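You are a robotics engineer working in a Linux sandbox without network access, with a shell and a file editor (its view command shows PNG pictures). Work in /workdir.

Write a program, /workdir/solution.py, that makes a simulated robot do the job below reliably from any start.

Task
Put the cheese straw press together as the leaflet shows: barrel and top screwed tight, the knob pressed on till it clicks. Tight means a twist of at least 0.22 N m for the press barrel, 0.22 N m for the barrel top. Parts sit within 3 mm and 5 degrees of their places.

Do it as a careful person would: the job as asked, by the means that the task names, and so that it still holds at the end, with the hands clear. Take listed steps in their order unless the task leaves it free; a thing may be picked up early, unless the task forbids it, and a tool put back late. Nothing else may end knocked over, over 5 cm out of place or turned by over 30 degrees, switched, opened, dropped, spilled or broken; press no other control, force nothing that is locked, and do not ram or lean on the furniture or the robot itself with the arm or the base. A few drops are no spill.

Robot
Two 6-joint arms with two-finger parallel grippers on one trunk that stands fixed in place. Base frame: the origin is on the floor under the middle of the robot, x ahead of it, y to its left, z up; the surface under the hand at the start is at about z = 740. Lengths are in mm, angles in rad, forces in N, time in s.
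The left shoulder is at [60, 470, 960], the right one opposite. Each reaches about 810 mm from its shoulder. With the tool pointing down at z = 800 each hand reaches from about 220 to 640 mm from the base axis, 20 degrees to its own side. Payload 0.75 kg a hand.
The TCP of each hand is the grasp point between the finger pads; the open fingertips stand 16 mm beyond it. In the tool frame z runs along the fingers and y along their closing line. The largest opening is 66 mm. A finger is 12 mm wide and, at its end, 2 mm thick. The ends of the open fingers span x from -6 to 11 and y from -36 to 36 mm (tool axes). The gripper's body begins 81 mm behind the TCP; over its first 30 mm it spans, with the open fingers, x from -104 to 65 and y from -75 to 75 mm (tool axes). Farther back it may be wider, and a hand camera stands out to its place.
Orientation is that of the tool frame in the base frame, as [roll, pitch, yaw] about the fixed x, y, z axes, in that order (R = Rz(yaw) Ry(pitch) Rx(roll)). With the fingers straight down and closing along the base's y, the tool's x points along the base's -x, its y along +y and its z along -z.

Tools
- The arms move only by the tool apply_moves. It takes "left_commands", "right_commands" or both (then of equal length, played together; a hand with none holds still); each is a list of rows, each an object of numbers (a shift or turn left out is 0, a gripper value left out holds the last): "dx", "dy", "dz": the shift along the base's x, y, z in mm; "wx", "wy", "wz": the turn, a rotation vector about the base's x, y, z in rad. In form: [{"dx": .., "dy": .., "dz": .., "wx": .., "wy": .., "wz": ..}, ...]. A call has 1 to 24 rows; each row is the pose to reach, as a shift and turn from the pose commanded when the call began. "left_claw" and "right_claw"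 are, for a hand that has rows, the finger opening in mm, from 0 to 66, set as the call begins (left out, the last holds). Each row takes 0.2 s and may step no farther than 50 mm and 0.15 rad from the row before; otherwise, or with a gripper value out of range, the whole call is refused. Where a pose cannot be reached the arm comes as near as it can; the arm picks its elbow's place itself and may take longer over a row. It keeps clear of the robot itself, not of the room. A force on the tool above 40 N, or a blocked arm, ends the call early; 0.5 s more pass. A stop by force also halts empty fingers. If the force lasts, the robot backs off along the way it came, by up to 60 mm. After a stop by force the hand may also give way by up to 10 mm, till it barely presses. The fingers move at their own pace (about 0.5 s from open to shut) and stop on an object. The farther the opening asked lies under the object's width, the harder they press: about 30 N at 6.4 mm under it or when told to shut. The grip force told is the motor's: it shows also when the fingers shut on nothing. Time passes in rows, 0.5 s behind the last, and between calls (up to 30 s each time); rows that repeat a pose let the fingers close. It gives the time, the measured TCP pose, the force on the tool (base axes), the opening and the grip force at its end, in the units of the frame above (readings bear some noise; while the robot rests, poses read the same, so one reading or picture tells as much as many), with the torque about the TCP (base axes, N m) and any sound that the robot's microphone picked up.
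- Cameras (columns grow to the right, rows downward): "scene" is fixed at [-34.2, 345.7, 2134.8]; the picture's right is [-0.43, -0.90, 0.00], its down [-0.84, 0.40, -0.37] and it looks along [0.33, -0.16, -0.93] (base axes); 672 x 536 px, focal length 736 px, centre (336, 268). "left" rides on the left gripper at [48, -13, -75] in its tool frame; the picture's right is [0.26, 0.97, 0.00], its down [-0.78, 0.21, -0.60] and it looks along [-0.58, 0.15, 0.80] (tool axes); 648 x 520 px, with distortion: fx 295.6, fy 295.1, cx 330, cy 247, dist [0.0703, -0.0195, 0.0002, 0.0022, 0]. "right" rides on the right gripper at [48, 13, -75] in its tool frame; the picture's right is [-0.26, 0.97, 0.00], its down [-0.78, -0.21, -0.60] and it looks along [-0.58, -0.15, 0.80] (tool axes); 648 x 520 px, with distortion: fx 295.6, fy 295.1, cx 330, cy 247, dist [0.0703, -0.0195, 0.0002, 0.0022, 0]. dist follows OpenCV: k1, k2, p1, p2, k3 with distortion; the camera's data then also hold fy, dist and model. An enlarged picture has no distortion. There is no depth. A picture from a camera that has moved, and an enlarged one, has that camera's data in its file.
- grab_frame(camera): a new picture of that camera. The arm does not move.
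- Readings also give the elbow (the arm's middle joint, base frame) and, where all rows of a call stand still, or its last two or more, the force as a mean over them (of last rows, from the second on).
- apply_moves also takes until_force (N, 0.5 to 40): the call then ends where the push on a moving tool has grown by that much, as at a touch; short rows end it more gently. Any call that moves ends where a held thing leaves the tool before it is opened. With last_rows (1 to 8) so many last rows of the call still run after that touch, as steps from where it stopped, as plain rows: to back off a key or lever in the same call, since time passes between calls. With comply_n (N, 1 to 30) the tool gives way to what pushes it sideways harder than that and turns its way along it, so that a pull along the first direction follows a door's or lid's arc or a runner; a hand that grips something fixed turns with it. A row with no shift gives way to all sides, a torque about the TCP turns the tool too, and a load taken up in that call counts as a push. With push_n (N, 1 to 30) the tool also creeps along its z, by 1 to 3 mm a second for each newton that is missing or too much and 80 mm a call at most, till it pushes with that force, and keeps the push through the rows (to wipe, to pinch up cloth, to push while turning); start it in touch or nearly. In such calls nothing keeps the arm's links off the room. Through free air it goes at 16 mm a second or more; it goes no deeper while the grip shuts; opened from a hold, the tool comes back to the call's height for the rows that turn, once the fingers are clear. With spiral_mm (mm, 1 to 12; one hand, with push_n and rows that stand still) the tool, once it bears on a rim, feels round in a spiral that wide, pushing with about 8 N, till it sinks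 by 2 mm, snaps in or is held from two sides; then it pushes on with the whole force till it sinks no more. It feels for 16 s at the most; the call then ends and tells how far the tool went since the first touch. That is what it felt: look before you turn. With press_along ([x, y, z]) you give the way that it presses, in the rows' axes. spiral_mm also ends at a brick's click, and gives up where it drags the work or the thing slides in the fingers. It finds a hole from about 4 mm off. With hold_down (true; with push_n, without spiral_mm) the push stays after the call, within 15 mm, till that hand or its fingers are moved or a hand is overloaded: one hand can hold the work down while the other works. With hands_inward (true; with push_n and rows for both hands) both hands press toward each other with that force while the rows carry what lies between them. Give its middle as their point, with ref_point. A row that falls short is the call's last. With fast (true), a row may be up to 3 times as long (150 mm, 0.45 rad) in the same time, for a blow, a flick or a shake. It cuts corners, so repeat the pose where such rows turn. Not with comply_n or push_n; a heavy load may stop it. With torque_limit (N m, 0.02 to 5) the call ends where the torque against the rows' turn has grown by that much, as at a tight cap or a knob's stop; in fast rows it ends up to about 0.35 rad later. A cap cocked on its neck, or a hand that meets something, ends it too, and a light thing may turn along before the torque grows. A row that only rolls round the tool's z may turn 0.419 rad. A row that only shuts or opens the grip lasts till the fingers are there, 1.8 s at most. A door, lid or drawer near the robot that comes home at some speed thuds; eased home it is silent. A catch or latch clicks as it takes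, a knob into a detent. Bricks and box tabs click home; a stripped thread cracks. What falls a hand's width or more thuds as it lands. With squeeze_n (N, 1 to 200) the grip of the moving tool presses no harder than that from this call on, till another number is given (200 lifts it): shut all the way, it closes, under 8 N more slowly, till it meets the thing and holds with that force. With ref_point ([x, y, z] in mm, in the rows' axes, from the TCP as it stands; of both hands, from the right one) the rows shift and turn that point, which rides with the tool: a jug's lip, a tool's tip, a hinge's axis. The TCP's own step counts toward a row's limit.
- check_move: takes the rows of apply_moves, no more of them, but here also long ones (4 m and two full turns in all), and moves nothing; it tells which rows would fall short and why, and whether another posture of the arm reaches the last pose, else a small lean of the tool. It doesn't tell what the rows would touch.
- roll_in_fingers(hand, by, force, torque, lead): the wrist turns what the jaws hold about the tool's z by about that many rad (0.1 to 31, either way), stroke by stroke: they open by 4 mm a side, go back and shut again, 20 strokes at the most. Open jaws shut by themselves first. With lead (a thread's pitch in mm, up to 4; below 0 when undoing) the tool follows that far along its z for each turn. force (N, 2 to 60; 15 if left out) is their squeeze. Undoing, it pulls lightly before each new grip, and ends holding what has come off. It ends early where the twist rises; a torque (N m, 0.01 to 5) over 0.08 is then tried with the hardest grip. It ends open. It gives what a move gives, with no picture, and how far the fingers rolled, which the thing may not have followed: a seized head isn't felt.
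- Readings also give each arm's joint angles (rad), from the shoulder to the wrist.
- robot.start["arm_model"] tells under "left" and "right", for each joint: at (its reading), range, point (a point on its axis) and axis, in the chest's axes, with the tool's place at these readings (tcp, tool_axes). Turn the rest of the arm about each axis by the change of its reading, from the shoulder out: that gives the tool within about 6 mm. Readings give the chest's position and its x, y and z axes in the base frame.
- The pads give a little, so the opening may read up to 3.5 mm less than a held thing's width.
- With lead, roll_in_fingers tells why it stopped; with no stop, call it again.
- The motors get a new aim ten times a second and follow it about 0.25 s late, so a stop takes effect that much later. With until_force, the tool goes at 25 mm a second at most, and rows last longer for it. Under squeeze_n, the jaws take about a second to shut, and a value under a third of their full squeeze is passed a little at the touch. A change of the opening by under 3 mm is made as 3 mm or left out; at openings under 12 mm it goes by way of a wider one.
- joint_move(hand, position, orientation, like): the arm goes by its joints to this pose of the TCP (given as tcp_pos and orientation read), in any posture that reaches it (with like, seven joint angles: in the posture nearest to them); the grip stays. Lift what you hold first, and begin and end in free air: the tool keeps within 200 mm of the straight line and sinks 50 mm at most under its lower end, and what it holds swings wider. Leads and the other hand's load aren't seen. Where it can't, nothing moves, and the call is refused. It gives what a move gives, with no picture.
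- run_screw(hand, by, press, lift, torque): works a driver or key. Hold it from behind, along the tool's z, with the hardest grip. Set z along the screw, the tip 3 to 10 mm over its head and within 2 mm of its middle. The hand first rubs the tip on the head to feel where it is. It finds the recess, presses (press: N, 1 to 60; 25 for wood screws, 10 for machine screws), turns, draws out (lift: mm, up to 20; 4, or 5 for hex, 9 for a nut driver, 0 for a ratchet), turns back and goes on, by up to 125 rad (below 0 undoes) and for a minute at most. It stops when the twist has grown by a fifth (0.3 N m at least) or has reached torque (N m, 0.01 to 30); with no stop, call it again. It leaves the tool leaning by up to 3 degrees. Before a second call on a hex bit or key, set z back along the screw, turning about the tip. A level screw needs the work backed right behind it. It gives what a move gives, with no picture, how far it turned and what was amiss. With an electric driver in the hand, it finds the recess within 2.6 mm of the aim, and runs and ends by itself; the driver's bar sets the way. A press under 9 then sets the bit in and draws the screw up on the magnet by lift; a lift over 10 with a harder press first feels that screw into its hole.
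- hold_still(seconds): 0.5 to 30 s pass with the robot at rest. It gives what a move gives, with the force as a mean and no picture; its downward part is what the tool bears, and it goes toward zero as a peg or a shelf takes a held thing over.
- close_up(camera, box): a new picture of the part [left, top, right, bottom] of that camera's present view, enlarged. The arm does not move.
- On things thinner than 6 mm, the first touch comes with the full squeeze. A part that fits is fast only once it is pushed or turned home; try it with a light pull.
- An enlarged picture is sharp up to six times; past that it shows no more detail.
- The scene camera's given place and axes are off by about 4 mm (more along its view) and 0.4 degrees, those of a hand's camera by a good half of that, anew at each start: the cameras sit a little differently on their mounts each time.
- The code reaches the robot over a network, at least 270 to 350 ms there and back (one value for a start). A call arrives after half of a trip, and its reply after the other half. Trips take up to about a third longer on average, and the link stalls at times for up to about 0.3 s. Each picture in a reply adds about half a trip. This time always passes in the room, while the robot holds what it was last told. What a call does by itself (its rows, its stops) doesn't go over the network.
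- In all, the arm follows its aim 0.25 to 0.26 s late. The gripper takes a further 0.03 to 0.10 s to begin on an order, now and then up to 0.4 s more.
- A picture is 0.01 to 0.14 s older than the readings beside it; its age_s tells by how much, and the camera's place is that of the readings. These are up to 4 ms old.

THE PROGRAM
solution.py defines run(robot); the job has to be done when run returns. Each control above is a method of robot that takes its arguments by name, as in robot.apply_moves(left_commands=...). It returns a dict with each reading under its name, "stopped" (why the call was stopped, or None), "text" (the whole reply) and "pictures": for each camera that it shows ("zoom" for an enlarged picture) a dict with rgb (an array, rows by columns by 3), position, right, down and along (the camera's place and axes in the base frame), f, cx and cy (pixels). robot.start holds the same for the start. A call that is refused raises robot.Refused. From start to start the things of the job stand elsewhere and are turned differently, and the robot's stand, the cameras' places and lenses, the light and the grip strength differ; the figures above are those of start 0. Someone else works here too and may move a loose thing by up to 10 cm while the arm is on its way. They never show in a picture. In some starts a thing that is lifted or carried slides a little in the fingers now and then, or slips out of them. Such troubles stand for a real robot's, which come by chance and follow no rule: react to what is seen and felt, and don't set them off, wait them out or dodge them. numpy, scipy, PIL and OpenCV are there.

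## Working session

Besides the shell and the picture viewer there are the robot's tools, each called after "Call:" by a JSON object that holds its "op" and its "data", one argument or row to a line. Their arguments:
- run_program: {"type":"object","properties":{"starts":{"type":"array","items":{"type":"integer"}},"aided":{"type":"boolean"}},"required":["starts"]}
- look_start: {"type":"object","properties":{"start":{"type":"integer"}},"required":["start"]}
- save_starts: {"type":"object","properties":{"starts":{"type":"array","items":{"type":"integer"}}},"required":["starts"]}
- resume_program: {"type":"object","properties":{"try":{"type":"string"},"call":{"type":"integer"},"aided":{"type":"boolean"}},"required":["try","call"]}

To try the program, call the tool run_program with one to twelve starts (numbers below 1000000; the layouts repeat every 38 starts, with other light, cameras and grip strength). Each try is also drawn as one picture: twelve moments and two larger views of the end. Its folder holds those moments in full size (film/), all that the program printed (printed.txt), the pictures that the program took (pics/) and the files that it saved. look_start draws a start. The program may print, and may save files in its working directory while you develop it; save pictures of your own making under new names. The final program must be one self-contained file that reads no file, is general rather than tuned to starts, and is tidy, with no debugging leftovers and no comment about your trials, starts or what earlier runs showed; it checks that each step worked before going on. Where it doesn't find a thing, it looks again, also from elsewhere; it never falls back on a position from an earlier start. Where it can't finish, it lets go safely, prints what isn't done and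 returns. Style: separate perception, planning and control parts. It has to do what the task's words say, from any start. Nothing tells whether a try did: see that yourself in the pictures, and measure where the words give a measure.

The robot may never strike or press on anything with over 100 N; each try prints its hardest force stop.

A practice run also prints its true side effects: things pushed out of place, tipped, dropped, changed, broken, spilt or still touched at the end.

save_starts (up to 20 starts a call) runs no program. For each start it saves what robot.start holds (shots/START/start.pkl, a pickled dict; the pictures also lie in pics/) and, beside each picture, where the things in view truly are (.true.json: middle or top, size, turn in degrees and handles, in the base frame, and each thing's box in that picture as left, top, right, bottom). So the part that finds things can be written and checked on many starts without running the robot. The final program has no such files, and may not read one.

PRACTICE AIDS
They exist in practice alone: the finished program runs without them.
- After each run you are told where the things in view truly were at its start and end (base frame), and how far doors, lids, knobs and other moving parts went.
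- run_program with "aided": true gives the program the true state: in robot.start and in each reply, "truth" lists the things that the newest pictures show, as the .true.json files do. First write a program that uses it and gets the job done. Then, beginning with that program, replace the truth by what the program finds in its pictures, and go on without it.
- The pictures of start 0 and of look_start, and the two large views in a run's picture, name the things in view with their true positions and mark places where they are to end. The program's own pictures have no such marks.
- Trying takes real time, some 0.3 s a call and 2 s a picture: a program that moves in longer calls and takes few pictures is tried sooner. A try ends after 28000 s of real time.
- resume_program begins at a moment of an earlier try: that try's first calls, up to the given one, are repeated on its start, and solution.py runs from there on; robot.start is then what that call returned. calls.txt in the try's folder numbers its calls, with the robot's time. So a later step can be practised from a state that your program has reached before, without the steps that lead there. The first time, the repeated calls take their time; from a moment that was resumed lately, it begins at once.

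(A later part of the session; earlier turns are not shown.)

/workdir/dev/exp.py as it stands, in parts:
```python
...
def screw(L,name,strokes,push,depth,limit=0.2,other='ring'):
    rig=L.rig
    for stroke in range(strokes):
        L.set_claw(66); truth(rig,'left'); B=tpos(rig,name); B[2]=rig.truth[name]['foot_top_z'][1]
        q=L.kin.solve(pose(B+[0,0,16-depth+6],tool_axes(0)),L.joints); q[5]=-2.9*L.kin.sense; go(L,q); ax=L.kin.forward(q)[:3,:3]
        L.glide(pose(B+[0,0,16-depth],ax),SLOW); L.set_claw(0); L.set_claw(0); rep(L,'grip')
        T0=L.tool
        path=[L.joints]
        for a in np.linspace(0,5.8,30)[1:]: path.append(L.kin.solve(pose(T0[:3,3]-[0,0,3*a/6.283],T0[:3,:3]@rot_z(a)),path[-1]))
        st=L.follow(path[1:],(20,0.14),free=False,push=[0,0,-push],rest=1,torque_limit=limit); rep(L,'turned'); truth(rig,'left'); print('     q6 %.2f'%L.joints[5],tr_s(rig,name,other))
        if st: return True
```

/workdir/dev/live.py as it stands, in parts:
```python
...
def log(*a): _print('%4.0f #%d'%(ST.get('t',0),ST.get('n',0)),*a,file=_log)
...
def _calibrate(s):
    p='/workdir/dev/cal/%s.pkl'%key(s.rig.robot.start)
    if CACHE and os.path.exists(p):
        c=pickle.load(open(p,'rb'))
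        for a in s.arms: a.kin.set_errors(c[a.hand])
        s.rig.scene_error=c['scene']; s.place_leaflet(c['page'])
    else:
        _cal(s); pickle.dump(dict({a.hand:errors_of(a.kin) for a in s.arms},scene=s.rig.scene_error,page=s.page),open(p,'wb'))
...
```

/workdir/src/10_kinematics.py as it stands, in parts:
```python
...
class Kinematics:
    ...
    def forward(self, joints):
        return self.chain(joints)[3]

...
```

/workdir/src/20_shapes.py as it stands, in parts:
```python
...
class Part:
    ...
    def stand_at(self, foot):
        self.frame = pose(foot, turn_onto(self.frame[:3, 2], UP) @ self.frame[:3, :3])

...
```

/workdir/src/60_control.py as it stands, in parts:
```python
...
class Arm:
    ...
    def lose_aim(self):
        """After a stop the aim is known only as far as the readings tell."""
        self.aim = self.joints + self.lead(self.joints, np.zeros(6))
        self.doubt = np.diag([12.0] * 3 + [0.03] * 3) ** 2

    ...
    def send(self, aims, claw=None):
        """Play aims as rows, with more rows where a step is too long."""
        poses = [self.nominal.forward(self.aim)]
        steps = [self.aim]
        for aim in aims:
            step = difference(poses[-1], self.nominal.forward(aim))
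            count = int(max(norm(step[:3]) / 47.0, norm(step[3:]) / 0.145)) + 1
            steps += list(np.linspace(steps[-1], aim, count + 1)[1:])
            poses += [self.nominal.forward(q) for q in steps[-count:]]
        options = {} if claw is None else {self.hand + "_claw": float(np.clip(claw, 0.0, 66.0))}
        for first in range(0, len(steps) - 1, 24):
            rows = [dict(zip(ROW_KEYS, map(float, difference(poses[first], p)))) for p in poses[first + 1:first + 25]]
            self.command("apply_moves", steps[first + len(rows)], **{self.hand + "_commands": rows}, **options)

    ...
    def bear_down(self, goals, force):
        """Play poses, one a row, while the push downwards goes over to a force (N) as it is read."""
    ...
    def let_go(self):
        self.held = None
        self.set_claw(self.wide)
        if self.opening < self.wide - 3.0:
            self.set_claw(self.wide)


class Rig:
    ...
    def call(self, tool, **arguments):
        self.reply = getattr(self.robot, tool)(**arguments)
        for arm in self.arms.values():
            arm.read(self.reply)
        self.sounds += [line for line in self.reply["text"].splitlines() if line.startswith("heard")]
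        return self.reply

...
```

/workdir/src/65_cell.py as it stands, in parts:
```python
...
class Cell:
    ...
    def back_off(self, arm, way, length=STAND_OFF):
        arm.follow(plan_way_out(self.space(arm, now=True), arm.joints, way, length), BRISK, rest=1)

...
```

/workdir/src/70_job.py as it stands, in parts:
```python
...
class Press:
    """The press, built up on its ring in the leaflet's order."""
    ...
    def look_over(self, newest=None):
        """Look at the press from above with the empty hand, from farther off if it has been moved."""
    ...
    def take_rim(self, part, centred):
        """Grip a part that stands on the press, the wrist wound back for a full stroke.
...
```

```bash
cd /workdir && cat > solution.py <<'EOF'
import sys; sys.path.insert(0,'/workdir/dev')
from live import *
import live
def yaws(s):
    s.rig.robot.grab_frame(camera='left'); n=live.ST['now']; r,b=(n.get(k,{}).get('yaw',999) for k in('ring','barrel'))
    return 'ring %4d rel %4d at %s'%(r,(b-r+180)%360-180,n.get('ring',{}).get('centre'))
def tw(s):
    a=s.arm; return -a.torque@a.nominal.forward(a.joints)[:3,2]
def raw(s,tag,angle,rows,**opt):
    arm=s.arm; z=arm.nominal.forward(arm.aim)[:3,2]; q=arm.joints[5]; t0=tw(s)
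    R=[dict(zip(('wx','wy','wz'),map(float,z*a))) for a in np.linspace(0,angle,rows+1)[1:]]
    r=s.rig.call('apply_moves',left_commands=R+R[-1:]*2,**opt)
    log('X',tag,opt,'turned %.2f'%(arm.joints[5]-q),'tw %.2f -> %.2f'%(t0,tw(s)),'F',arm.force,'op',arm.opening,r['stopped'],yaws(s))
    log('T',r['text'][:400].replace('\n',' | '))
def fresh(s,part):
    arm=s.arm; arm.lose_aim(); arm.let_go(); s.cell.back_off(arm,UP); s.look_over(part); part.stand_at(s.site+25*UP); s.take_rim(part,True)
_screw=Press.screw
def screw(s,part):
    arm=s.arm; arm.wide=66.
    _screw(s,part); log('X after',yaws(s))
    for lim in (0.2,0.25,0.3):
        fresh(s,part); tool=arm.tool
        arm.bear_down([tool]*3,15); arm.bear_down([tool]*3,31); arm.bear_down([tool]*3,31)
        raw(s,'limit',0.6,20,torque_limit=lim)
    for lim in (0.25,0.3,0.36,None):
        fresh(s,part); tool=arm.tool
        arm.bear_down([tool]*3,15)
        raw(s,'push',0.0,6,push_n=30,hold_down=True)
        raw(s,'push',0.6,20,push_n=30,**({'torque_limit':lim} if lim else {}))
    arm.lose_aim(); arm.let_go()
    raise SystemExit
Press.screw=screw
def run(robot):
    try: live.run(robot)
    except SystemExit: pass
EOF
```

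```text
(no output)
```

Call:
{"op": "run_program", "data": {
  "starts": [57,76],
  "aided": true
}}

```text
start 57: the program ran to its end; ended at 558 s after 254 calls; force stops 1, the hardest at 41 N; side effects: press barrel is still touched; picture: runs/044_start57/film.png
truly, at the start (base frame, mm): press foot ring middle [416.0, 160.0, 758.0], turned -77.0 degrees; star die middle [354.0, 323.0, 746.0], turned 108.0 degrees; plunger middle [550.0, -108.0, 832.0], turned 76.0 degrees; finger yoke middle [479.0, 412.0, 755.0], turned -49.0 degrees; stop collar middle [404.0, -216.0, 759.0], turned 21.0 degrees; press barrel middle [575.0, 267.0, 795.0], turned 109.0 degrees; barrel top middle [307.0, 117.0, 748.0], turned -118.0 degrees; palm knob middle [341.0, -153.0, 765.0], turned -19.0 degrees; maple board middle [438.0, -99.0, 745.0], turned -92.0 degrees; maple board middle [357.0, 499.0, 745.0], turned -92.0 degrees; leaflet middle [762.0, 171.0, 873.0], turned -92.0 degrees
truly, at the end (base frame, mm): press foot ring middle [404.0, 136.0, 760.0], turned 139.0 degrees; star die middle [404.0, 136.0, 761.0], turned -51.0 degrees; plunger middle [550.0, -108.0, 832.0], turned 76.0 degrees; finger yoke middle [479.0, 412.0, 755.0], turned -49.0 degrees; stop collar middle [404.0, -216.0, 759.0], turned 21.0 degrees; press barrel middle [399.0, 138.0, 822.0], turned -62.0 degrees; barrel top middle [307.0, 117.0, 748.0], turned -118.0 degrees; palm knob middle [341.0, -153.0, 765.0], turned -19.0 degrees; maple board middle [438.0, -99.0, 745.0], turned -92.0 degrees; leaflet middle [762.0, 171.0, 873.0], turned -92.0 degrees; maple board middle [357.0, 499.0, 745.0], turned -92.0 degrees
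 326 The barrel is tight at 0.33 N m.

start 76: the program ran to its end; ended at 608 s after 272 calls; force stops 0; side effects: press barrel is still touched; picture: runs/044_start76/film.png
truly, at the start (base frame, mm): press foot ring middle [461.0, 155.0, 758.0], turned -87.0 degrees; star die middle [545.0, 423.0, 756.0], turned -83.0 degrees; plunger middle [382.0, -104.0, 832.0], turned -62.0 degrees; finger yoke middle [393.0, 593.0, 755.0], turned 165.0 degrees; stop collar middle [383.0, 134.0, 749.0], turned -165.0 degrees; press barrel middle [573.0, 252.0, 795.0], turned -56.0 degrees; barrel top middle [392.0, 252.0, 748.0], turned 139.0 degrees; palm knob middle [569.0, -10.0, 765.0], turned -165.0 degrees; maple board middle [450.0, -100.0, 745.0], turned -92.0 degrees; maple board middle [459.0, 514.0, 745.0], turned -74.0 degrees
truly, at the end (base frame, mm): press foot ring middle [452.0, 118.0, 760.0], turned 65.0 degrees; star die middle [451.0, 117.0, 761.0], turned 19.0 degrees; plunger middle [382.0, -104.0, 832.0], turned -62.0 degrees; finger yoke middle [393.0, 593.0, 755.0], turned 165.0 degrees; stop collar middle [383.0, 134.0, 749.0], turned -165.0 degrees; press barrel middle [447.0, 119.0, 822.0], turned 70.0 degrees; barrel top middle [392.0, 252.0, 748.0], turned 139.0 degrees; palm knob middle [569.0, -10.0, 765.0], turned -165.0 degrees; maple board middle [450.0, -100.0, 745.0], turned -92.0 degrees; leaflet middle [800.0, 235.0, 873.0], turned -81.0 degrees; maple board middle [459.0, 514.0, 745.0], turned -74.0 degrees
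 374 The barrel is tight at 0.32 N m.
```

```bash
cd /workdir && for s in 57 76; do grep -E " (X|T) " runs/044_start$s/log.txt | cut -c1-330; echo; done
```

```text
 326 #154 X after ring -141 rel  160 at [412.0, 167.0, 758.0]
 351 #167 X limit {'torque_limit': 0.2} turned -0.02 tw -0.04 -> -0.08 F [ 1.8 -2.   5.1] op 46.8 stopped in row 3 (left hand): the torque grew by the amount asked; the commanded pose is now the measured one ring -137 rel  160 at [410.0, 170.0, 758.0]
 351 #167 T time: 351.1 | left_tcp_pos: [410.3, 175.3, 869.0] | left_orientation: [-3.14, 0.03, -0.972] | left_ft_force: [1.8, -2.0, 5.1] | left_torque: [0.22, 0.04, -0.08] | left_opening: 46.8 | left_finger_force: 32.6 | left_joint angles: [0.703, 0.485, 0.0, 1.529, -0.01, 1.155, 2.876] | left_elbow: [207.0, 344.9, 1196.9] | ri
 383 #181 X limit {'torque_limit': 0.25} turned -0.10 tw -0.04 -> -0.01 F [ 1.4 -2.   4.8] op 46.6 stopped in row 5 (left hand): the torque grew by the amount asked; the commanded pose is now the measured one ring -141 rel  160 at [407.0, 171.0, 758.0]
 383 #181 T time: 383.0 | left_tcp_pos: [407.7, 176.3, 868.9] | left_orientation: [3.138, 0.032, -1.05] | left_ft_force: [1.4, -2.0, 4.8] | left_torque: [0.25, 0.02, -0.01] | left_opening: 46.6 | left_finger_force: 32.3 | left_joint angles: [0.705, 0.478, 0.0, 1.541, -0.009, 1.152, 2.798] | left_elbow: [206.1, 345.9, 1198.9] | r
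 415 #195 X limit {'torque_limit': 0.3} turned -0.06 tw -0.03 -> -0.03 F [ 2.6 -1.4  4.3] op 46.8 stopped in row 4 (left hand): the torque grew by the amount asked; the commanded pose is now the measured one ring -139 rel  160 at [405.0, 174.0, 758.0]
 415 #195 T time: 415.1 | left_tcp_pos: [405.6, 179.6, 868.8] | left_orientation: [-3.142, 0.033, -1.007] | left_ft_force: [2.6, -1.4, 4.3] | left_torque: [0.14, -0.02, -0.03] | left_opening: 46.8 | left_finger_force: 32.9 | left_joint angles: [0.703, 0.466, 0.0, 1.562, -0.01, 1.143, 2.843] | left_elbow: [203.0, 348.0, 1200.9] |
 443 #207 X push {'push_n': 30, 'hold_down': True} turned -0.00 tw -0.02 -> -0.10 F [-1.7  1.3 27.2] op 46.8 None ring -137 rel  160 at [405.0, 174.0, 758.0]
 443 #207 T time: 443.4 | left_tcp_pos: [406.9, 176.9, 869.1] | left_orientation: [-3.127, 0.0, -0.96] | left_ft_force: [-3.9, 3.2, 32.0] | left_mean force: [-1.73, 1.27, 27.16] | left_still pressing with: 30 | left_torque: [-0.22, 0.48, -0.1] | left_opening: 46.8 | left_finger_force: 32.3 | left_joint angles: [0.707, 0.456, 0.0
 446 #209 X push {'push_n': 30, 'torque_limit': 0.25} turned -0.10 tw -0.10 -> -0.05 F [ 1.1 -0.3  7. ] op 46.8 stopped in row 5 (left hand): the force on the tool passed its limit at 41 N (the readings are from after the stop); the commanded pose is now the measured one ring -142 rel  160 at [408.0, 172.0, 758.0]
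 446 #209 T time: 446.1 | left_tcp_pos: [408.6, 175.1, 869.1] | left_orientation: [-3.131, -0.012, -1.054] | left_ft_force: [1.1, -0.3, 7.0] | left_torque: [-0.02, 0.21, -0.05] | left_opening: 46.8 | left_finger_force: 32.3 | left_joint angles: [0.705, 0.456, 0.0, 1.581, -0.005, 1.089, 2.794] | left_elbow: [200.9, 349.9, 1203.0]
 474 #221 X push {'push_n': 30, 'hold_down': True} turned -0.00 tw -0.03 -> -0.13 F [ 0.1  0.6 27.5] op 47.3 None ring -142 rel  160 at [406.0, 172.0, 758.0]
 474 #221 T time: 474.4 | left_tcp_pos: [408.0, 175.0, 869.1] | left_orientation: [-3.129, 0.007, -0.953] | left_ft_force: [-2.2, 3.3, 33.3] | left_mean force: [0.09, 0.6, 27.5] | left_still pressing with: 30 | left_torque: [-0.26, 0.58, -0.12] | left_opening: 47.3 | left_finger_force: 33.1 | left_joint angles: [0.709, 0.464, 0.
 483 #223 X push {'push_n': 30, 'torque_limit': 0.3} turned -0.57 tw -0.13 -> 0.26 F [ 1.5 -6.6 32.2] op 47.3 None ring -174 rel  159 at [407.0, 160.0, 759.0]
 483 #223 T time: 482.9 | left_tcp_pos: [406.7, 165.3, 869.3] | left_orientation: [-3.126, -0.021, -1.527] | left_ft_force: [0.7, -7.0, 30.9] | left_mean force: [1.49, -6.57, 32.24] | left_torque: [-0.4, 0.73, 0.24] | left_opening: 47.3 | left_finger_force: 33.2 | left_joint angles: [0.719, 0.463, 0.0, 1.567, 0.005, 1.086, 2.33]
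 509 #234 X push {'push_n': 30, 'hold_down': True} turned -0.00 tw 0.02 -> -0.08 F [-0.2  1.  28.6] op 46.6 None ring -157 rel  160 at [406.0, 162.0, 758.0]
 509 #234 T time: 508.9 | left_tcp_pos: [408.1, 164.5, 869.1] | left_orientation: [-3.133, 0.01, -0.967] | left_ft_force: [-0.5, 1.4, 33.6] | left_mean force: [-0.21, 0.99, 28.55] | left_still pressing with: 30 | left_torque: [-0.18, 0.54, -0.07] | left_opening: 46.6 | left_finger_force: 32.7 | left_joint angles: [0.726, 0.489, 
 516 #236 X push {'push_n': 30, 'torque_limit': 0.36} turned -0.57 tw -0.08 -> 0.24 F [-1.6 -5.4 31.9] op 46.6 None ring  171 rel  159 at [405.0, 150.0, 758.0]
 516 #236 T time: 516.0 | left_tcp_pos: [405.3, 154.4, 869.1] | left_orientation: [-3.133, -0.016, -1.543] | left_ft_force: [-1.1, -5.9, 32.0] | left_mean force: [-1.55, -5.44, 31.92] | left_torque: [-0.27, 0.91, 0.22] | left_opening: 46.6 | left_finger_force: 32.4 | left_joint angles: [0.738, 0.487, 0.0, 1.525, 0.007, 1.112, 2.
 550 #251 X push {'push_n': 30, 'hold_down': True} turned -0.00 tw -0.00 -> -0.08 F [-0.   0.  27.7] op 47.3 None ring  172 rel  159 at [406.0, 147.0, 758.0]
 550 #251 T time: 549.8 | left_tcp_pos: [407.3, 151.3, 869.0] | left_orientation: [-3.133, 0.005, -0.997] | left_ft_force: [-2.0, 1.6, 30.9] | left_mean force: [-0.04, 0.02, 27.72] | left_still pressing with: 30 | left_torque: [-0.23, 0.6, -0.08] | left_opening: 47.3 | left_finger_force: 32.8 | left_joint angles: [0.747, 0.511, 
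 556 #253 X push {'push_n': 30} turned -0.57 tw -0.08 -> 0.25 F [ 0.6 -7.7 33. ] op 47.3 None ring  140 rel  158 at [405.0, 136.0, 758.0]
 556 #253 T time: 555.8 | left_tcp_pos: [405.6, 142.0, 869.2] | left_orientation: [-3.131, -0.024, -1.569] | left_ft_force: [0.4, -7.8, 34.3] | left_mean force: [0.6, -7.72, 33.01] | left_torque: [0.01, 1.1, 0.22] | left_opening: 47.3 | left_finger_force: 33.1 | left_joint angles: [0.756, 0.51, 0.0, 1.489, 0.012, 1.119, 2.321] |

 374 #177 X after ring  175 rel    6 at [450.0, 164.0, 758.0]
 404 #190 X limit {'torque_limit': 0.2} turned -0.07 tw -0.02 -> -0.02 F [-0.6  0.5  4.2] op 47.3 stopped in row 4 (left hand): the torque grew by the amount asked; the commanded pose is now the measured one ring  172 rel    5 at [448.0, 164.0, 758.0]
 404 #190 T time: 403.6 | left_tcp_pos: [444.8, 168.0, 871.3] | left_orientation: [3.07, -0.026, -0.921] | left_ft_force: [-0.6, 0.5, 4.2] | left_torque: [0.11, 0.0, -0.02] | left_opening: 47.3 | left_finger_force: 27.9 | left_joint angles: [0.635, 0.559, 0.0, 1.395, 0.082, 1.183, 2.822] | left_elbow: [229.0, 346.0, 1183.0] | ri
 435 #204 X limit {'torque_limit': 0.25} turned -0.04 tw -0.04 -> -0.13 F [-0.2  0.8  3.3] op 47.6 stopped in row 4 (left hand): the torque grew by the amount asked; the commanded pose is now the measured one ring  169 rel    6 at [447.0, 165.0, 758.0]
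 435 #204 T time: 435.1 | left_tcp_pos: [443.2, 167.6, 871.3] | left_orientation: [3.07, -0.02, -0.887] | left_ft_force: [-0.2, 0.8, 3.3] | left_torque: [0.01, 0.01, -0.13] | left_opening: 47.6 | left_finger_force: 27.9 | left_joint angles: [0.637, 0.559, 0.0, 1.396, 0.08, 1.187, 2.859] | left_elbow: [228.0, 344.7, 1183.1] | rig
 467 #218 X limit {'torque_limit': 0.3} turned -0.12 tw -0.04 -> -0.04 F [ 1.  -1.6  3.3] op 47.3 stopped in row 6 (left hand): the torque grew by the amount asked; the commanded pose is now the measured one ring  163 rel    5 at [444.0, 164.0, 758.0]
 467 #218 T time: 467.3 | left_tcp_pos: [440.2, 167.8, 871.3] | left_orientation: [3.072, -0.031, -0.967] | left_ft_force: [1.0, -1.6, 3.3] | left_torque: [0.0, 0.08, -0.05] | left_opening: 47.3 | left_finger_force: 27.8 | left_joint angles: [0.641, 0.546, 0.0, 1.417, 0.084, 1.171, 2.78] | left_elbow: [226.2, 345.9, 1184.9] | ri
 496 #230 X push {'push_n': 30, 'hold_down': True} turned -0.00 tw -0.02 -> -0.05 F [-1.   2.3 26.8] op 46.7 None ring  161 rel    6 at [444.0, 164.0, 758.0]
 496 #230 T time: 496.3 | left_tcp_pos: [441.7, 166.1, 871.1] | left_orientation: [3.073, -0.041, -0.85] | left_ft_force: [-1.7, 4.1, 30.7] | left_mean force: [-1.04, 2.28, 26.77] | left_still pressing with: 30 | left_torque: [-0.08, 0.49, -0.09] | left_opening: 46.7 | left_finger_force: 27.4 | left_joint angles: [0.642, 0.541, 
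 504 #232 X push {'push_n': 30, 'torque_limit': 0.25} turned -0.58 tw -0.05 -> 0.24 F [ 0.5 -4.9 30.6] op 46.7 None ring  128 rel    5 at [445.0, 151.0, 759.0]
 504 #232 T time: 504.1 | left_tcp_pos: [441.2, 155.7, 872.1] | left_orientation: [3.117, -0.11, -1.433] | left_ft_force: [0.1, -4.5, 30.0] | left_mean force: [0.5, -4.91, 30.57] | left_torque: [-0.23, 0.46, 0.19] | left_opening: 46.7 | left_finger_force: 27.6 | left_joint angles: [0.651, 0.539, 0.0, 1.429, 0.106, 1.114, 2.314] 
 531 #243 X push {'push_n': 30, 'hold_down': True} turned -0.00 tw -0.02 -> -0.08 F [-0.7  1.7 25.6] op 47.6 None ring  148 rel    5 at [444.0, 152.0, 758.0]
 531 #243 T time: 531.0 | left_tcp_pos: [442.5, 152.4, 871.2] | left_orientation: [3.075, -0.042, -0.876] | left_ft_force: [-1.0, 4.0, 32.7] | left_mean force: [-0.65, 1.72, 25.63] | left_still pressing with: 30 | left_torque: [0.1, 0.42, -0.11] | left_opening: 47.6 | left_finger_force: 28.5 | left_joint angles: [0.663, 0.571, 0
 539 #245 X push {'push_n': 30, 'torque_limit': 0.3} turned -0.59 tw -0.08 -> 0.15 F [ 0.5 -3.5 30.2] op 47.6 None ring  114 rel    5 at [446.0, 139.0, 759.0]
 539 #245 T time: 538.8 | left_tcp_pos: [442.5, 142.4, 872.1] | left_orientation: [3.124, -0.108, -1.462] | left_ft_force: [0.5, -3.4, 28.9] | left_mean force: [0.45, -3.54, 30.24] | left_torque: [-0.24, 0.4, 0.11] | left_opening: 47.6 | left_finger_force: 27.9 | left_joint angles: [0.674, 0.567, 0.0, 1.381, 0.098, 1.131, 2.311]
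 566 #256 X push {'push_n': 30, 'hold_down': True} turned -0.00 tw -0.01 -> -0.10 F [-1.5  1.7 25.7] op 47.6 None ring  126 rel    6 at [446.0, 144.0, 758.0]
 566 #256 T time: 565.6 | left_tcp_pos: [444.5, 144.2, 871.7] | left_orientation: [3.073, -0.052, -0.888] | left_ft_force: [-1.9, 2.5, 31.3] | left_mean force: [-1.52, 1.72, 25.72] | left_still pressing with: 30 | left_torque: [0.21, 0.39, -0.14] | left_opening: 47.6 | left_finger_force: 27.9 | left_joint angles: [0.672, 0.588, 
 573 #258 X push {'push_n': 30, 'torque_limit': 0.36} turned -0.58 tw -0.10 -> 0.20 F [ 0.8 -3.6 31.3] op 47.3 None ring   93 rel    5 at [451.0, 132.0, 759.0]
 573 #258 T time: 573.1 | left_tcp_pos: [446.3, 135.7, 872.2] | left_orientation: [3.129, -0.114, -1.469] | left_ft_force: [1.1, -3.4, 32.0] | left_mean force: [0.79, -3.59, 31.29] | left_torque: [-0.1, 0.72, 0.12] | left_opening: 47.3 | left_finger_force: 28.0 | left_joint angles: [0.677, 0.586, 0.0, 1.346, 0.099, 1.138, 2.311]
 600 #269 X push {'push_n': 30, 'hold_down': True} turned -0.00 tw -0.00 -> -0.12 F [-1.   0.8 25.2] op 47.3 None ring   99 rel    5 at [451.0, 130.0, 758.0]
 600 #269 T time: 600.0 | left_tcp_pos: [448.8, 131.5, 871.6] | left_orientation: [3.073, -0.046, -0.906] | left_ft_force: [-3.8, 2.8, 31.3] | left_mean force: [-0.96, 0.81, 25.16] | left_still pressing with: 30 | left_torque: [0.14, 0.5, -0.16] | left_opening: 47.3 | left_finger_force: 28.0 | left_joint angles: [0.688, 0.632, 0
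 606 #271 X push {'push_n': 30} turned -0.58 tw -0.12 -> 0.23 F [ 1.4 -4.3 35.1] op 47.3 None ring   65 rel    6 at [453.0, 118.0, 759.0]
 606 #271 T time: 605.9 | left_tcp_pos: [449.7, 121.9, 872.2] | left_orientation: [3.124, -0.112, -1.489] | left_ft_force: [0.5, -4.3, 36.8] | left_mean force: [1.45, -4.29, 35.15] | left_torque: [0.14, 1.19, 0.09] | left_opening: 47.3 | left_finger_force: 28.1 | left_joint angles: [0.693, 0.63, 0.0, 1.269, 0.101, 1.178, 2.309] 
```

```bash
cd /workdir && cat src/50_routes.py src/10_kinematics.py; sed -n 1,140p src/20_shapes.py
```

```text
# ======================================================================================
# Planning: clearance, routes and places to look from
# ======================================================================================

SIGHT = unit([-0.3, 0.0, 0.95])
WRIST_GAP, STRAIGHT_WRIST = 0.3, 0.2


class Space:
    """The room that one arm, with what it holds, has among given obstacles."""

    def __init__(self, arm, obstacles, opening=None, load=None):
        self.kin, self.obstacles = arm.kin, obstacles
        self.balls = hand_balls(arm.hand, arm.opening if opening is None else opening)
        if load is not None:
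            self.balls = np.vstack([self.balls, np.c_[load, np.zeros(len(load))]])

    def gaps(self, path, obstacles=None):
        """The gap to each obstacle and to the arm itself, for each set of joints on a path."""
        upper, fore, hand = map(np.array, zip(*(arm_balls(self.kin, q, self.balls) for q in path)))
        balls = np.concatenate([upper[:, 3:], fore, hand], axis=1)
        gaps = [(obstacle.distance(balls[..., :3]) - balls[..., 3]).min(axis=1) for obstacle in obstacles or self.obstacles]
        own = np.linalg.norm(hand[:, :, None, :3] - upper[:, None, :, :3], axis=-1)
        return np.array(gaps + [(own - hand[:, :, None, 3] - upper[:, None, :, 3]).min(axis=(1, 2))])

    def clearance(self, path, obstacles=None):
        return self.gaps(path, obstacles).min(axis=0)

    def is_free(self, path, margin):
        """Whether a path keeps the margin, which may be less only on the way from and to its ends."""
        tips = np.array([self.kin.forward(q)[:3, 3] for q in path])
        gaps = self.clearance(path)
        ramps = [gaps[end] - 1.5 + 0.2 * np.linalg.norm(tips - tips[end], axis=1) for end in (0, -1)]
        return bool(np.all(gaps >= np.minimum(margin, np.minimum(*ramps))))


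def postures(kin, tool, near):
    """The usable ways to reach a pose, the one nearest to given joints first."""
    found = []
    for side in (1.0, -1.0):
        joints = kin.solve(tool, np.array([0.0, 0.0, 0.0, 0.0, side, 0.0]))
        if (joints is not None and kin.room(joints).min() > 0.03 and joints[2] > 0.42
                and abs(joints[4]) > WRIST_GAP and abs(joints[3]) < 2.0):
            found.append(joints)
    return sorted(found, key=lambda joints: travel_cost(near, joints))


def travel_cost(a, b):
    return float(np.abs(a - b) @ [1.0, 1.0, 1.0, 0.6, 0.6, 0.25]) + 2.0 * (a[4] * b[4] < 0)


def straight_path(kin, begin, goal):
    """Joints along the straight way from given joints to a pose; None where the arm cannot follow it."""
    first = kin.forward(begin)
    step = difference(first, goal)
    count = int(max(norm(step[:3]) / 10.0, norm(step[3:]) / 0.06)) + 1
    path = [begin]
    for k in range(count):
        joints = kin.solve(blend(first, goal, (k + 1) / count), path[-1])
        if (joints is None or kin.room(joints).min() < 0.0 or np.abs(joints - path[-1]).max() > 0.3
                or abs(joints[4]) < min(0.7 * STRAIGHT_WRIST, abs(begin[4]))):
            return None
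        path.append(joints)
    return path[1:]


def joint_path(begin, end):
    """Even steps between two sets of joints; the wrist does not roll while it is nearly straight."""
    count = int(np.max(np.abs(end - begin) / [0.04, 0.04, 0.05, 0.1, 0.08, 0.15])) + 1
    path = np.linspace(begin, end, count + 1)[1:]
    bent = np.abs(path[:, 4]) > WRIST_GAP - 0.05
    if bent.any():
        path[:, [3, 5]] = begin[[3, 5]] + np.outer(np.cumsum(bent) / bent.sum(), (end - begin)[[3, 5]])
    return list(path)


def raised(kin, joints, rise):
    """A path that goes up by so much, drawing in towards the shoulder where the reach asks for it."""
    if rise == 0.0:
        return []
    tool = kin.forward(joints)
    inward = unit((kin.shoulder - tool[:3, 3]) * [1.0, 1.0, 0.0])
    for share in (0.0, 0.3, 0.7):
        path = straight_path(kin, joints, shifted(tool, rise * (UP + share * inward)))
        if path is not None and path[-1][2] > min(0.35, joints[2]) and min(abs(q[4]) for q in path) > STRAIGHT_WRIST:
            return path
    return None


def plan_way_out(space, joints, way, length):
    """A straight path out from among things: along a way if that is free, else steeper or shorter."""
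    tool, least = space.kin.forward(joints), np.minimum(space.gaps([joints]), 4.0) - 2.0
    paths = [straight_path(space.kin, joints, shifted(tool, share * length * unit(way + lift * UP)))
             for share in (1.0, 0.7, 0.4, 0.2) for lift in (0.0, 0.6, 2.0, 20.0)]
    paths = [path for path in paths if path is not None and path[-1][2] > min(0.3, joints[2] - 0.05)]
    return max(paths, key=lambda path: min(0.0, (space.gaps(path) - least).min()), default=[joints])


def plan_route(space, begin, end, margin=28.0):
    """A free path between two sets of joints: the lowest one that goes up, across and down."""
    kin = space.kin
    rises = sorted(itertools.product((0.0, 40.0, 90.0, 160.0, 240.0), repeat=2), key=sum)
    ups = {rise: raised(kin, begin, rise) for rise, _ in rises}
    downs = {rise: raised(kin, end, rise) for rise, _ in rises}
    detours = np.random.default_rng(0).normal(size=(8, 6)) * [0.3, 0.25, 0.25, 0.0, 0.0, 0.0] + [0, -0.45, 0.15, 0, 0, 0]
    for wanted in (margin, margin / 2.0):
        for detour in (None, *detours):
            for first, last in rises if detour is None else rises[::6]:
                if ups[first] is None or downs[last] is None:
                    continue
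                head, tail = [begin] + ups[first], downs[last][::-1] + [end]
                stops = [head[-1], tail[0]]
                if detour is not None:
                    stops.insert(1, np.clip((head[-1] + tail[0]) / 2.0 + detour, kin.low + 0.4, kin.high - 0.4))
                    stops[1][4] = math.copysign(max(abs(stops[1][4]), WRIST_GAP), stops[1][4])
                path = head + [q for a, b in zip(stops, stops[1:]) for q in joint_path(a, b)] + tail[1:]
                if space.is_free(path, wanted):
                    return path[1:]
    return None


def bearing(kin, point):
    return math.atan2(point[1] - kin.shoulder[1], point[0] - kin.shoulder[0])


def aimed_tool(kin, axes, target, distance):
    """The tool pose with these axes whose camera has the target in the part of its view that is free."""
    return pose(target - axes @ (SIGHT * distance + kin.mount[:3, 3]), axes)


def vantages(space, near, target, distance, tilts=(0.0, 0.25, 0.5, 0.75, -0.25), swings=(0.0, 0.5, -0.5, 1.0, -1.0)):
    """Free joints from which the hand's camera sees a target, the plainest first."""
    for swing, tilt in sorted(itertools.product(swings, tilts), key=lambda pair: abs(pair[0]) + abs(pair[1] - tilts[0])):
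        axes = tool_axes(bearing(space.kin, target) + swing, tilt)
        for joints in postures(space.kin, aimed_tool(space.kin, axes, target, distance), near):
            if space.clearance([joints])[0] > 22.0:
                yield joints


def leaflet_stations(space, sheet, count, seed):
    """Joints, as unlike each other as can be, from which the hand's camera sees the leaflet."""
    random = np.random.default_rng(seed)
    choices = []
    for _ in range(6000):
        target = transform(sheet, [random.uniform(-90.0, 90.0), random.uniform(110.0, 190.0), 0.0])
        axes = tool_axes(random.uniform(-1.3, 1.7), random.uniform(0.2, 1.5), random.uniform(-math.pi, math.pi))
        if (axes @ SIGHT) @ sheet[:3, 2] > -0.55:
            continue
        joints = space.kin.solve(aimed_tool(space.kin, axes, target, random.uniform(280.0, 540.0)))
        if (joints is not None and space.kin.room(joints).min() > 0.3 and joints[4] > 0.4 and abs(joints[3]) < 1.5
                and space.clearance([joints])[0] > 40.0):
            choices.append(joints)
            if len(choices) == 70:
                break
    if len(choices) < count:
        raise Trouble("there is no room to look at the leaflet")
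    spots = np.array(choices) * [2.5, 2.0, 2.0, 1.2, 1.5, 0.6]
    chosen = [0]
    while len(chosen) < count:
        chosen.append(int(cdist(spots, spots[chosen]).min(axis=1).argmax()))
    return sorted((choices[k] for k in chosen), key=lambda joints: joints[5] - joints[3])


def resting_joints(arm, obstacles, eye):
    """A folded posture off the table in which the arm hides least of it from the scene camera."""
    x, y, z = np.meshgrid(np.arange(280.0, 830.0, 60.0), np.arange(-350.0, 700.0, 60.0), (TABLE_Z, TABLE_Z + 150.0))
    watched = np.stack([x, y, z], axis=-1)[(z == TABLE_Z) | ((x > 680.0) & (y > -50.0) & (y < 520.0))]
    space = Space(arm, obstacles, 66.0)
    choices = [np.array([waist, lift, bend, 0.0, 1.55, 0.0]) for waist in (-0.9, -0.45, 0.0, 0.45)
               for lift, bend in ((-0.45, 1.95), (-0.6, 2.25))]
    choices = [joints for joints, gap in zip(choices, space.clearance(choices)) if gap > 25.0]
    return min(choices, key=lambda joints: 4.0 * joints[0] + np.sum(
        Balls(np.vstack(arm_balls(arm.kin, joints, space.balls))).hides(watched, eye)))


# ======================================================================================
# Models: the arms
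# ======================================================================================

class Kinematics:
    """One arm: where its joint readings put the tool, given the errors of its build."""

    UPPER_ARM = np.array([59.55, 0.0, 300.0])
    FOREARM = 300.0
    HAND = 199.8
    REAL_JOINTS = [0, 1, 3, 4, 5, 6]

    def __init__(self, start, hand):
        model = start["arm_model"][hand]
        chest = np.round(start["chest position"], 0)
        self.read_stand = pose(chest + model["point"][1])
        self.sense = float(np.sign(model["axis"][0][2]))
        self.low, self.high = np.array(model["range"])[self.REAL_JOINTS].T
        tool = pose(chest + model["tcp"], orthonormal(np.array(model["tool_axes"]).T))
        self.read_mount = inverse(tool) @ picture_pose(start["pictures"][hand])
        self.set_errors(np.zeros(18))

    def set_errors(self, errors):
        """Six joint offsets, the arm's place on the trunk and the camera's place on its mount."""
        self.offset = errors[:6]
        self.stand = self.read_stand @ nudge(errors[6:12])
        self.shoulder = self.stand[:3, 3]
        self.mount = self.read_mount @ nudge(errors[12:18])

    def chain(self, joints):
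        """The six joint axes, the elbow, the wrist and the tool's pose."""
        q = joints + self.offset
        waist = self.stand[:3, :3] @ rot_z(self.sense * q[0])
        upper = waist @ rot_y(q[1])
        fore = upper @ rot_y(q[2])
        rolled = fore @ rot_z(self.sense * q[3])
        tool = rolled @ rot_y(q[4]) @ rot_z(self.sense * q[5])
        elbow = self.shoulder + upper @ self.UPPER_ARM
        wrist = elbow + fore[:, 2] * self.FOREARM
        axes = np.array([self.sense * waist[:, 2], waist[:, 1], waist[:, 1], self.sense * fore[:, 2],
                         rolled[:, 1], self.sense * tool[:, 2]])
        return axes, elbow, wrist, pose(wrist + tool[:, 2] * self.HAND, tool)

    def forward(self, joints):
        return self.chain(joints)[3]

    def jacobian(self, joints, point=None):
        axes, elbow, wrist, tool = self.chain(joints)
        point = tool[:3, 3] if point is None else point
        pivots = np.array([self.shoulder, self.shoulder, elbow, wrist, wrist, wrist])
        return np.vstack([np.cross(axes, point - pivots).T, axes.T])

    def weight_torques(self, joints):
        """What the arm's own weight puts on each joint, in N m."""
        axes, elbow, wrist, tool = self.chain(joints)
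        pivots = np.array([self.shoulder, self.shoulder, elbow, wrist, wrist, wrist])
        masses = ((1, 0.79, 0.32 * self.shoulder + 0.68 * elbow), (2, 0.73, 0.37 * elbow + 0.63 * wrist),
                  (5, 0.72, wrist + 112.0 * tool[:3, 2]))
        torques = np.zeros(6)
        for last, mass, place in masses:
            torques[:last + 1] += (9.81e-3 * mass * np.cross(axes, place - pivots) @ -UP)[:last + 1]
        return torques

    def solve(self, tool, near=None):
        """Joints for a pose with the elbow up, whatever their ranges; None if it is too far."""
        tool = inverse(self.stand) @ tool
        reach = tool[:3, 3] - tool[:3, 2] * self.HAND
        upper, span = norm(self.UPPER_ARM), norm(reach)
        if not 20.0 < span < upper + self.FOREARM - 0.01:
            return None
        crank = math.atan2(self.UPPER_ARM[0], self.UPPER_ARM[2])
        waist = math.atan2(reach[1], reach[0])
        lift = (math.atan2(math.hypot(reach[0], reach[1]), reach[2]) - crank
                - math.acos((upper ** 2 + span ** 2 - self.FOREARM ** 2) / (2 * upper * span)))
        bend = math.pi + crank - math.acos(
            (upper ** 2 + self.FOREARM ** 2 - span ** 2) / (2 * upper * self.FOREARM))
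        m = (rot_z(waist) @ rot_y(lift + bend)).T @ tool[:3, :3]
        side = -1.0 if near is not None and near[4] + self.offset[4] < 0 else 1.0
        joints = np.array([self.sense * waist, lift, bend,
                           self.sense * math.atan2(side * m[1, 2], side * m[0, 2]),
                           side * math.acos(min(1.0, max(-1.0, m[2, 2]))),
                           self.sense * math.atan2(side * m[2, 1], -side * m[2, 0])]) - self.offset
        if near is not None:
            joints[[3, 5]] += 2 * math.pi * np.round((near[[3, 5]] - joints[[3, 5]]) / (2 * math.pi))
        return joints

    def room(self, joints):
        """How far each joint is from the nearer end of its range."""
        return np.minimum(joints - self.low, self.high - joints)


def picture_pose(picture):
    axes = np.stack([picture["right"], picture["down"], picture["along"]], axis=1)
    return pose(picture["position"], orthonormal(axes))


# ======================================================================================
# Models: the parts, the hands and the room
# ======================================================================================

class Block:
    """A box, given by the pose of its middle and its size."""

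    def __init__(self, frame, size):
        self.frame, self.half = frame, np.asarray(size, float) / 2.0

    @staticmethod
    def between(low, high):
        return Block(pose(np.add(low, high) / 2.0), np.subtract(high, low))

    @property
    def corners(self):
        return transform(self.frame, self.half * list(itertools.product((-1.0, 1.0), repeat=3)))

    def distance(self, points):
        return box_distance(np.abs(transform(inverse(self.frame), points)) - self.half)

    def hides(self, points, eye):
        eye = transform(inverse(self.frame), eye)
        rays = transform(inverse(self.frame), points) - eye + 1e-9
        cuts = (np.array([-self.half, self.half]) - eye) / rays[..., None, :]
        enter, leave = cuts.min(axis=-2).max(axis=-1), cuts.max(axis=-2).min(axis=-1)
        return (enter < leave) & (enter < 0.998) & (leave > 0.0)


def box_distance(beyond):
    return np.linalg.norm(np.maximum(beyond, 0.0), axis=-1) + np.minimum(beyond.max(axis=-1), 0.0)


class Shape:
    """A part that is round about its z axis, with its foot at z = 0.

    Rests are the tilts (degrees) at which it can lie.  The profile is its cut, as (radius, height)
    corners walked anticlockwise.  Drums (radius, from, to) hold it for clearance.  Wings are the
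    corners of a flat arm along +x, mirrored to -x.
    """

    def __init__(self, name, colour, rests, profile, drums=None, wings=None):
        self.name, self.colour, self.rests = name, colour, np.radians(rests)
        self.lying = next((tilt for tilt in self.rests if math.sin(tilt) > 0.8), math.pi / 2.0)
        self.corners = np.array(profile, float)
        self.sides = np.roll(self.corners, -1, axis=0) - self.corners
        self.normals = self.sides[:, ::-1] * [1.0, -1.0] / np.linalg.norm(self.sides, axis=1)[:, None]
        self.radius, self.height = self.corners.max(axis=0)
        self.drums = np.array(drums or [(self.radius, 0.0, self.height)], float)
        self.wings = None if wings is None else np.array(wings, float)
        self.span = self.radius if wings is None else self.wings[:, 0].max()
        self.size = math.hypot(self.span, self.height / 2.0)
        self.bulk = next((low + high) / 2.0 for radius, low, high in self.drums if radius > 0.8 * self.radius)
        self.rims, self.skin = self._rims(), self._skin()
        self.wing_blocks = [] if wings is None else [
            Block.between([x, -wings[-2][1], 0.0], [x + self.span - self.radius + 1.0, wings[-2][1], self.height])
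            for x in (-self.span, self.radius - 1.0)]

    def _rims(self):
        """Points on its outermost edges."""
        turns = np.linspace(0.0, 2 * math.pi, 24, endpoint=False)
        outer = self.corners[(self.normals[:, 0] > 0.2) | (np.roll(self.normals[:, 0], 1) > 0.2)]
        outer = np.vstack([np.linspace(a, b, 1 + int(norm(b - a) / 25.0), endpoint=False)
                           for a, b in zip(outer, outer[1:])] + [outer[-1]])
        rims = [np.c_[radius * np.cos(turns), radius * np.sin(turns), np.full(24, z)][::1 if radius > 10 else 6]
                for radius, z in outer]
        if self.wings is not None:
            rims += [np.c_[self.wings * side, np.full(len(self.wings), z)] for side in (1, -1) for z in (0, self.height)]
        return np.vstack(rims)

    def distance(self, points):
        radial = np.hypot(points[..., 0], points[..., 1])
        gaps = [box_distance(np.stack([radial - radius, np.abs(points[..., 2] - (low + high) / 2) - (high - low) / 2], -1))
                for radius, low, high in self.drums]
        return np.min(gaps + [block.distance(points) for block in self.wing_blocks], axis=0)

    def hides(self, points, eye):
        """Which points the part covers, seen from the eye; each side of the profile is a cone to cut."""
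        points, rays = points[:, None], (eye - points)[:, None]
        radial, axial = self.normals.T
        rest = np.sum(self.normals * self.corners, axis=1) - axial * points[..., 2]
        climb = axial * rays[..., 2]
        a = radial ** 2 * np.sum(rays[..., :2] ** 2, axis=-1) - climb ** 2 + 1e-9
        b = radial ** 2 * np.sum(rays[..., :2] * points[..., :2], axis=-1) + rest * climb
        c = radial ** 2 * np.sum(points[..., :2] ** 2, axis=-1) - rest ** 2
        shares = (np.sqrt(np.maximum(b * b - a * c, 0.0)) * np.array([[[1.0]], [[-1.0]]]) - b) / a
        cuts = points + shares[..., None] * rays
        off = np.stack([np.hypot(cuts[..., 0], cuts[..., 1]), cuts[..., 2]], axis=-1) - self.corners
        along = np.sum(off * self.sides, axis=-1) / np.sum(self.sides ** 2, axis=1)
        hit = (shares > 0) & (shares < 1) & (along >= 0) & (along <= 1) & (np.abs(np.sum(off * self.normals, -1)) < 0.02)
        return np.any([hit.any(axis=(0, 2))] + [block.hides(points[:, 0], eye) for block in self.wing_blocks], axis=0)

    def edges(self, eye, spacing):
        """Points and tangents of the edges that face the eye, and how sure each is to show."""
        rows = self._circles(eye, spacing) + self._limbs(eye, spacing)
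        if self.wings is not None:
            rows += self._wing_edges(eye, spacing)
        points, tangents, outward, weights = (np.concatenate(column) for column in zip(*rows))
        seen = weights > 0
        seen[seen] = ~self.hides(points[seen] + 0.2 * outward[seen], eye)
        return points[seen], tangents[seen], weights[seen]

    def _circles(self, eye, spacing):
        before = np.roll(self.normals, 1, axis=0)
        counts = np.where(self.corners[:, 0] > 0, np.maximum(8, 2 * math.pi * self.corners[:, 0] / spacing), 0).astype(int)
        corner = np.repeat(np.arange(len(counts)), counts)
        turns = np.concatenate([np.arange(count) * 2 * math.pi / max(count, 1) for count in counts])
        out = np.stack([np.cos(turns), np.sin(turns), 0.0 * turns], axis=1)
        points, first, second = (out * flat[corner, :1] + UP * flat[corner, 1:] for flat in (self.corners, before, self.normals))
        return [(points, out[:, [1, 0, 2]] * [-1.0, 1.0, 0.0], first + second, edge_weights(first, second, eye - points))]

    def _limbs(self, eye, spacing):
        rows = []
        for corner, side, normal in zip(self.corners, self.sides, self.normals):
            if normal[0] < 0.2:
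                continue
            cosine = (corner[0] - normal[1] * (eye[2] - corner[1]) / normal[0]) / max(norm(eye[:2]), 1e-6)
            for sign in (1.0, -1.0) if abs(cosine) < 1.0 else ():
                out = heading(math.atan2(eye[1], eye[0]) + sign * math.acos(cosine))
                along = out * side[0] + UP * side[1]
                seen_length = norm(np.cross(along, unit(eye - UP * corner[1])))
                points = spaced(out * corner[0] + UP * corner[1], along, round(seen_length / spacing))
                rows.append((points, np.tile(unit(along), (len(points), 1)),
                             np.tile(out * normal[0] + UP * normal[1], (len(points), 1)), np.ones(len(points))))
        return rows

    def _wing_edges(self, eye, spacing):
        rows = []
        for corners, (z, face) in itertools.product((self.wings, -self.wings), ((0.0, -UP), (self.height, UP))):
            for a, b in zip(corners, corners[1:]):
                along = np.append(b - a, 0.0)
                points = spaced(np.append(a, z), along, round(norm(along) / spacing))
                first, second = (np.tile(normal, (len(points), 1)) for normal in (face, unit(np.cross(along, UP))))
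                rows.append((points, np.cross(UP, second), first + second, edge_weights(first, second, eye - points)))
        return rows

    def _skin(self, count=160):
        """Points spread evenly over the surface of the widest drum, and the normals there."""
        steps = np.arange(count)
        area = np.linalg.norm(self.sides, axis=1) * (self.corners[:, 0] + self.sides[:, 0] / 2.0)
```

```bash
cd /workdir && ls runs/040_start*/ | head -30; ls runs/041_start78/film | head -20
```

```text
runs/040_start39/:
calls.txt
f027_refit_ring.jpg
f033_fit_held_ring.jpg
f042_refit_ring.jpg
f051_refit_ring.jpg
f060_fit_held_ring.jpg
f062_fit_held_ring.jpg
f070_refit_ring.jpg
f072_refit_die.jpg
f080_fit_held_die.jpg
f081_fit_upright_ring.jpg
f088_fit_upright_ring.jpg
f090_refit_barrel.jpg
f098_fit_held_barrel.jpg
f099_fit_upright_ring.jpg
f106_fit_on_axis_barrel.jpg
f106_fit_upright_barrel.jpg
f106_fit_upright_ring.jpg
f121_fit_upright_barrel.jpg
f137_fit_upright_barrel.jpg
f159_fit_upright_barrel.jpg
f186_fit_upright_barrel.jpg
f189_fit_on_axis_barrel.jpg
f189_fit_upright_barrel.jpg
f189_fit_upright_ring.jpg
f192_refit_plunger.jpg
f199_fit_held_plunger.jpg
f201_fit_held_plunger.jpg
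f212_refit_plunger.jpg
00_0s.png
01_41s.png
02_82s.png
03_129s.png
04_196s.png
05_288s.png
06_451s.png
07_624s.png
08_812s.png
09_952s.png
10_1115s.png
11_1290s.png
```

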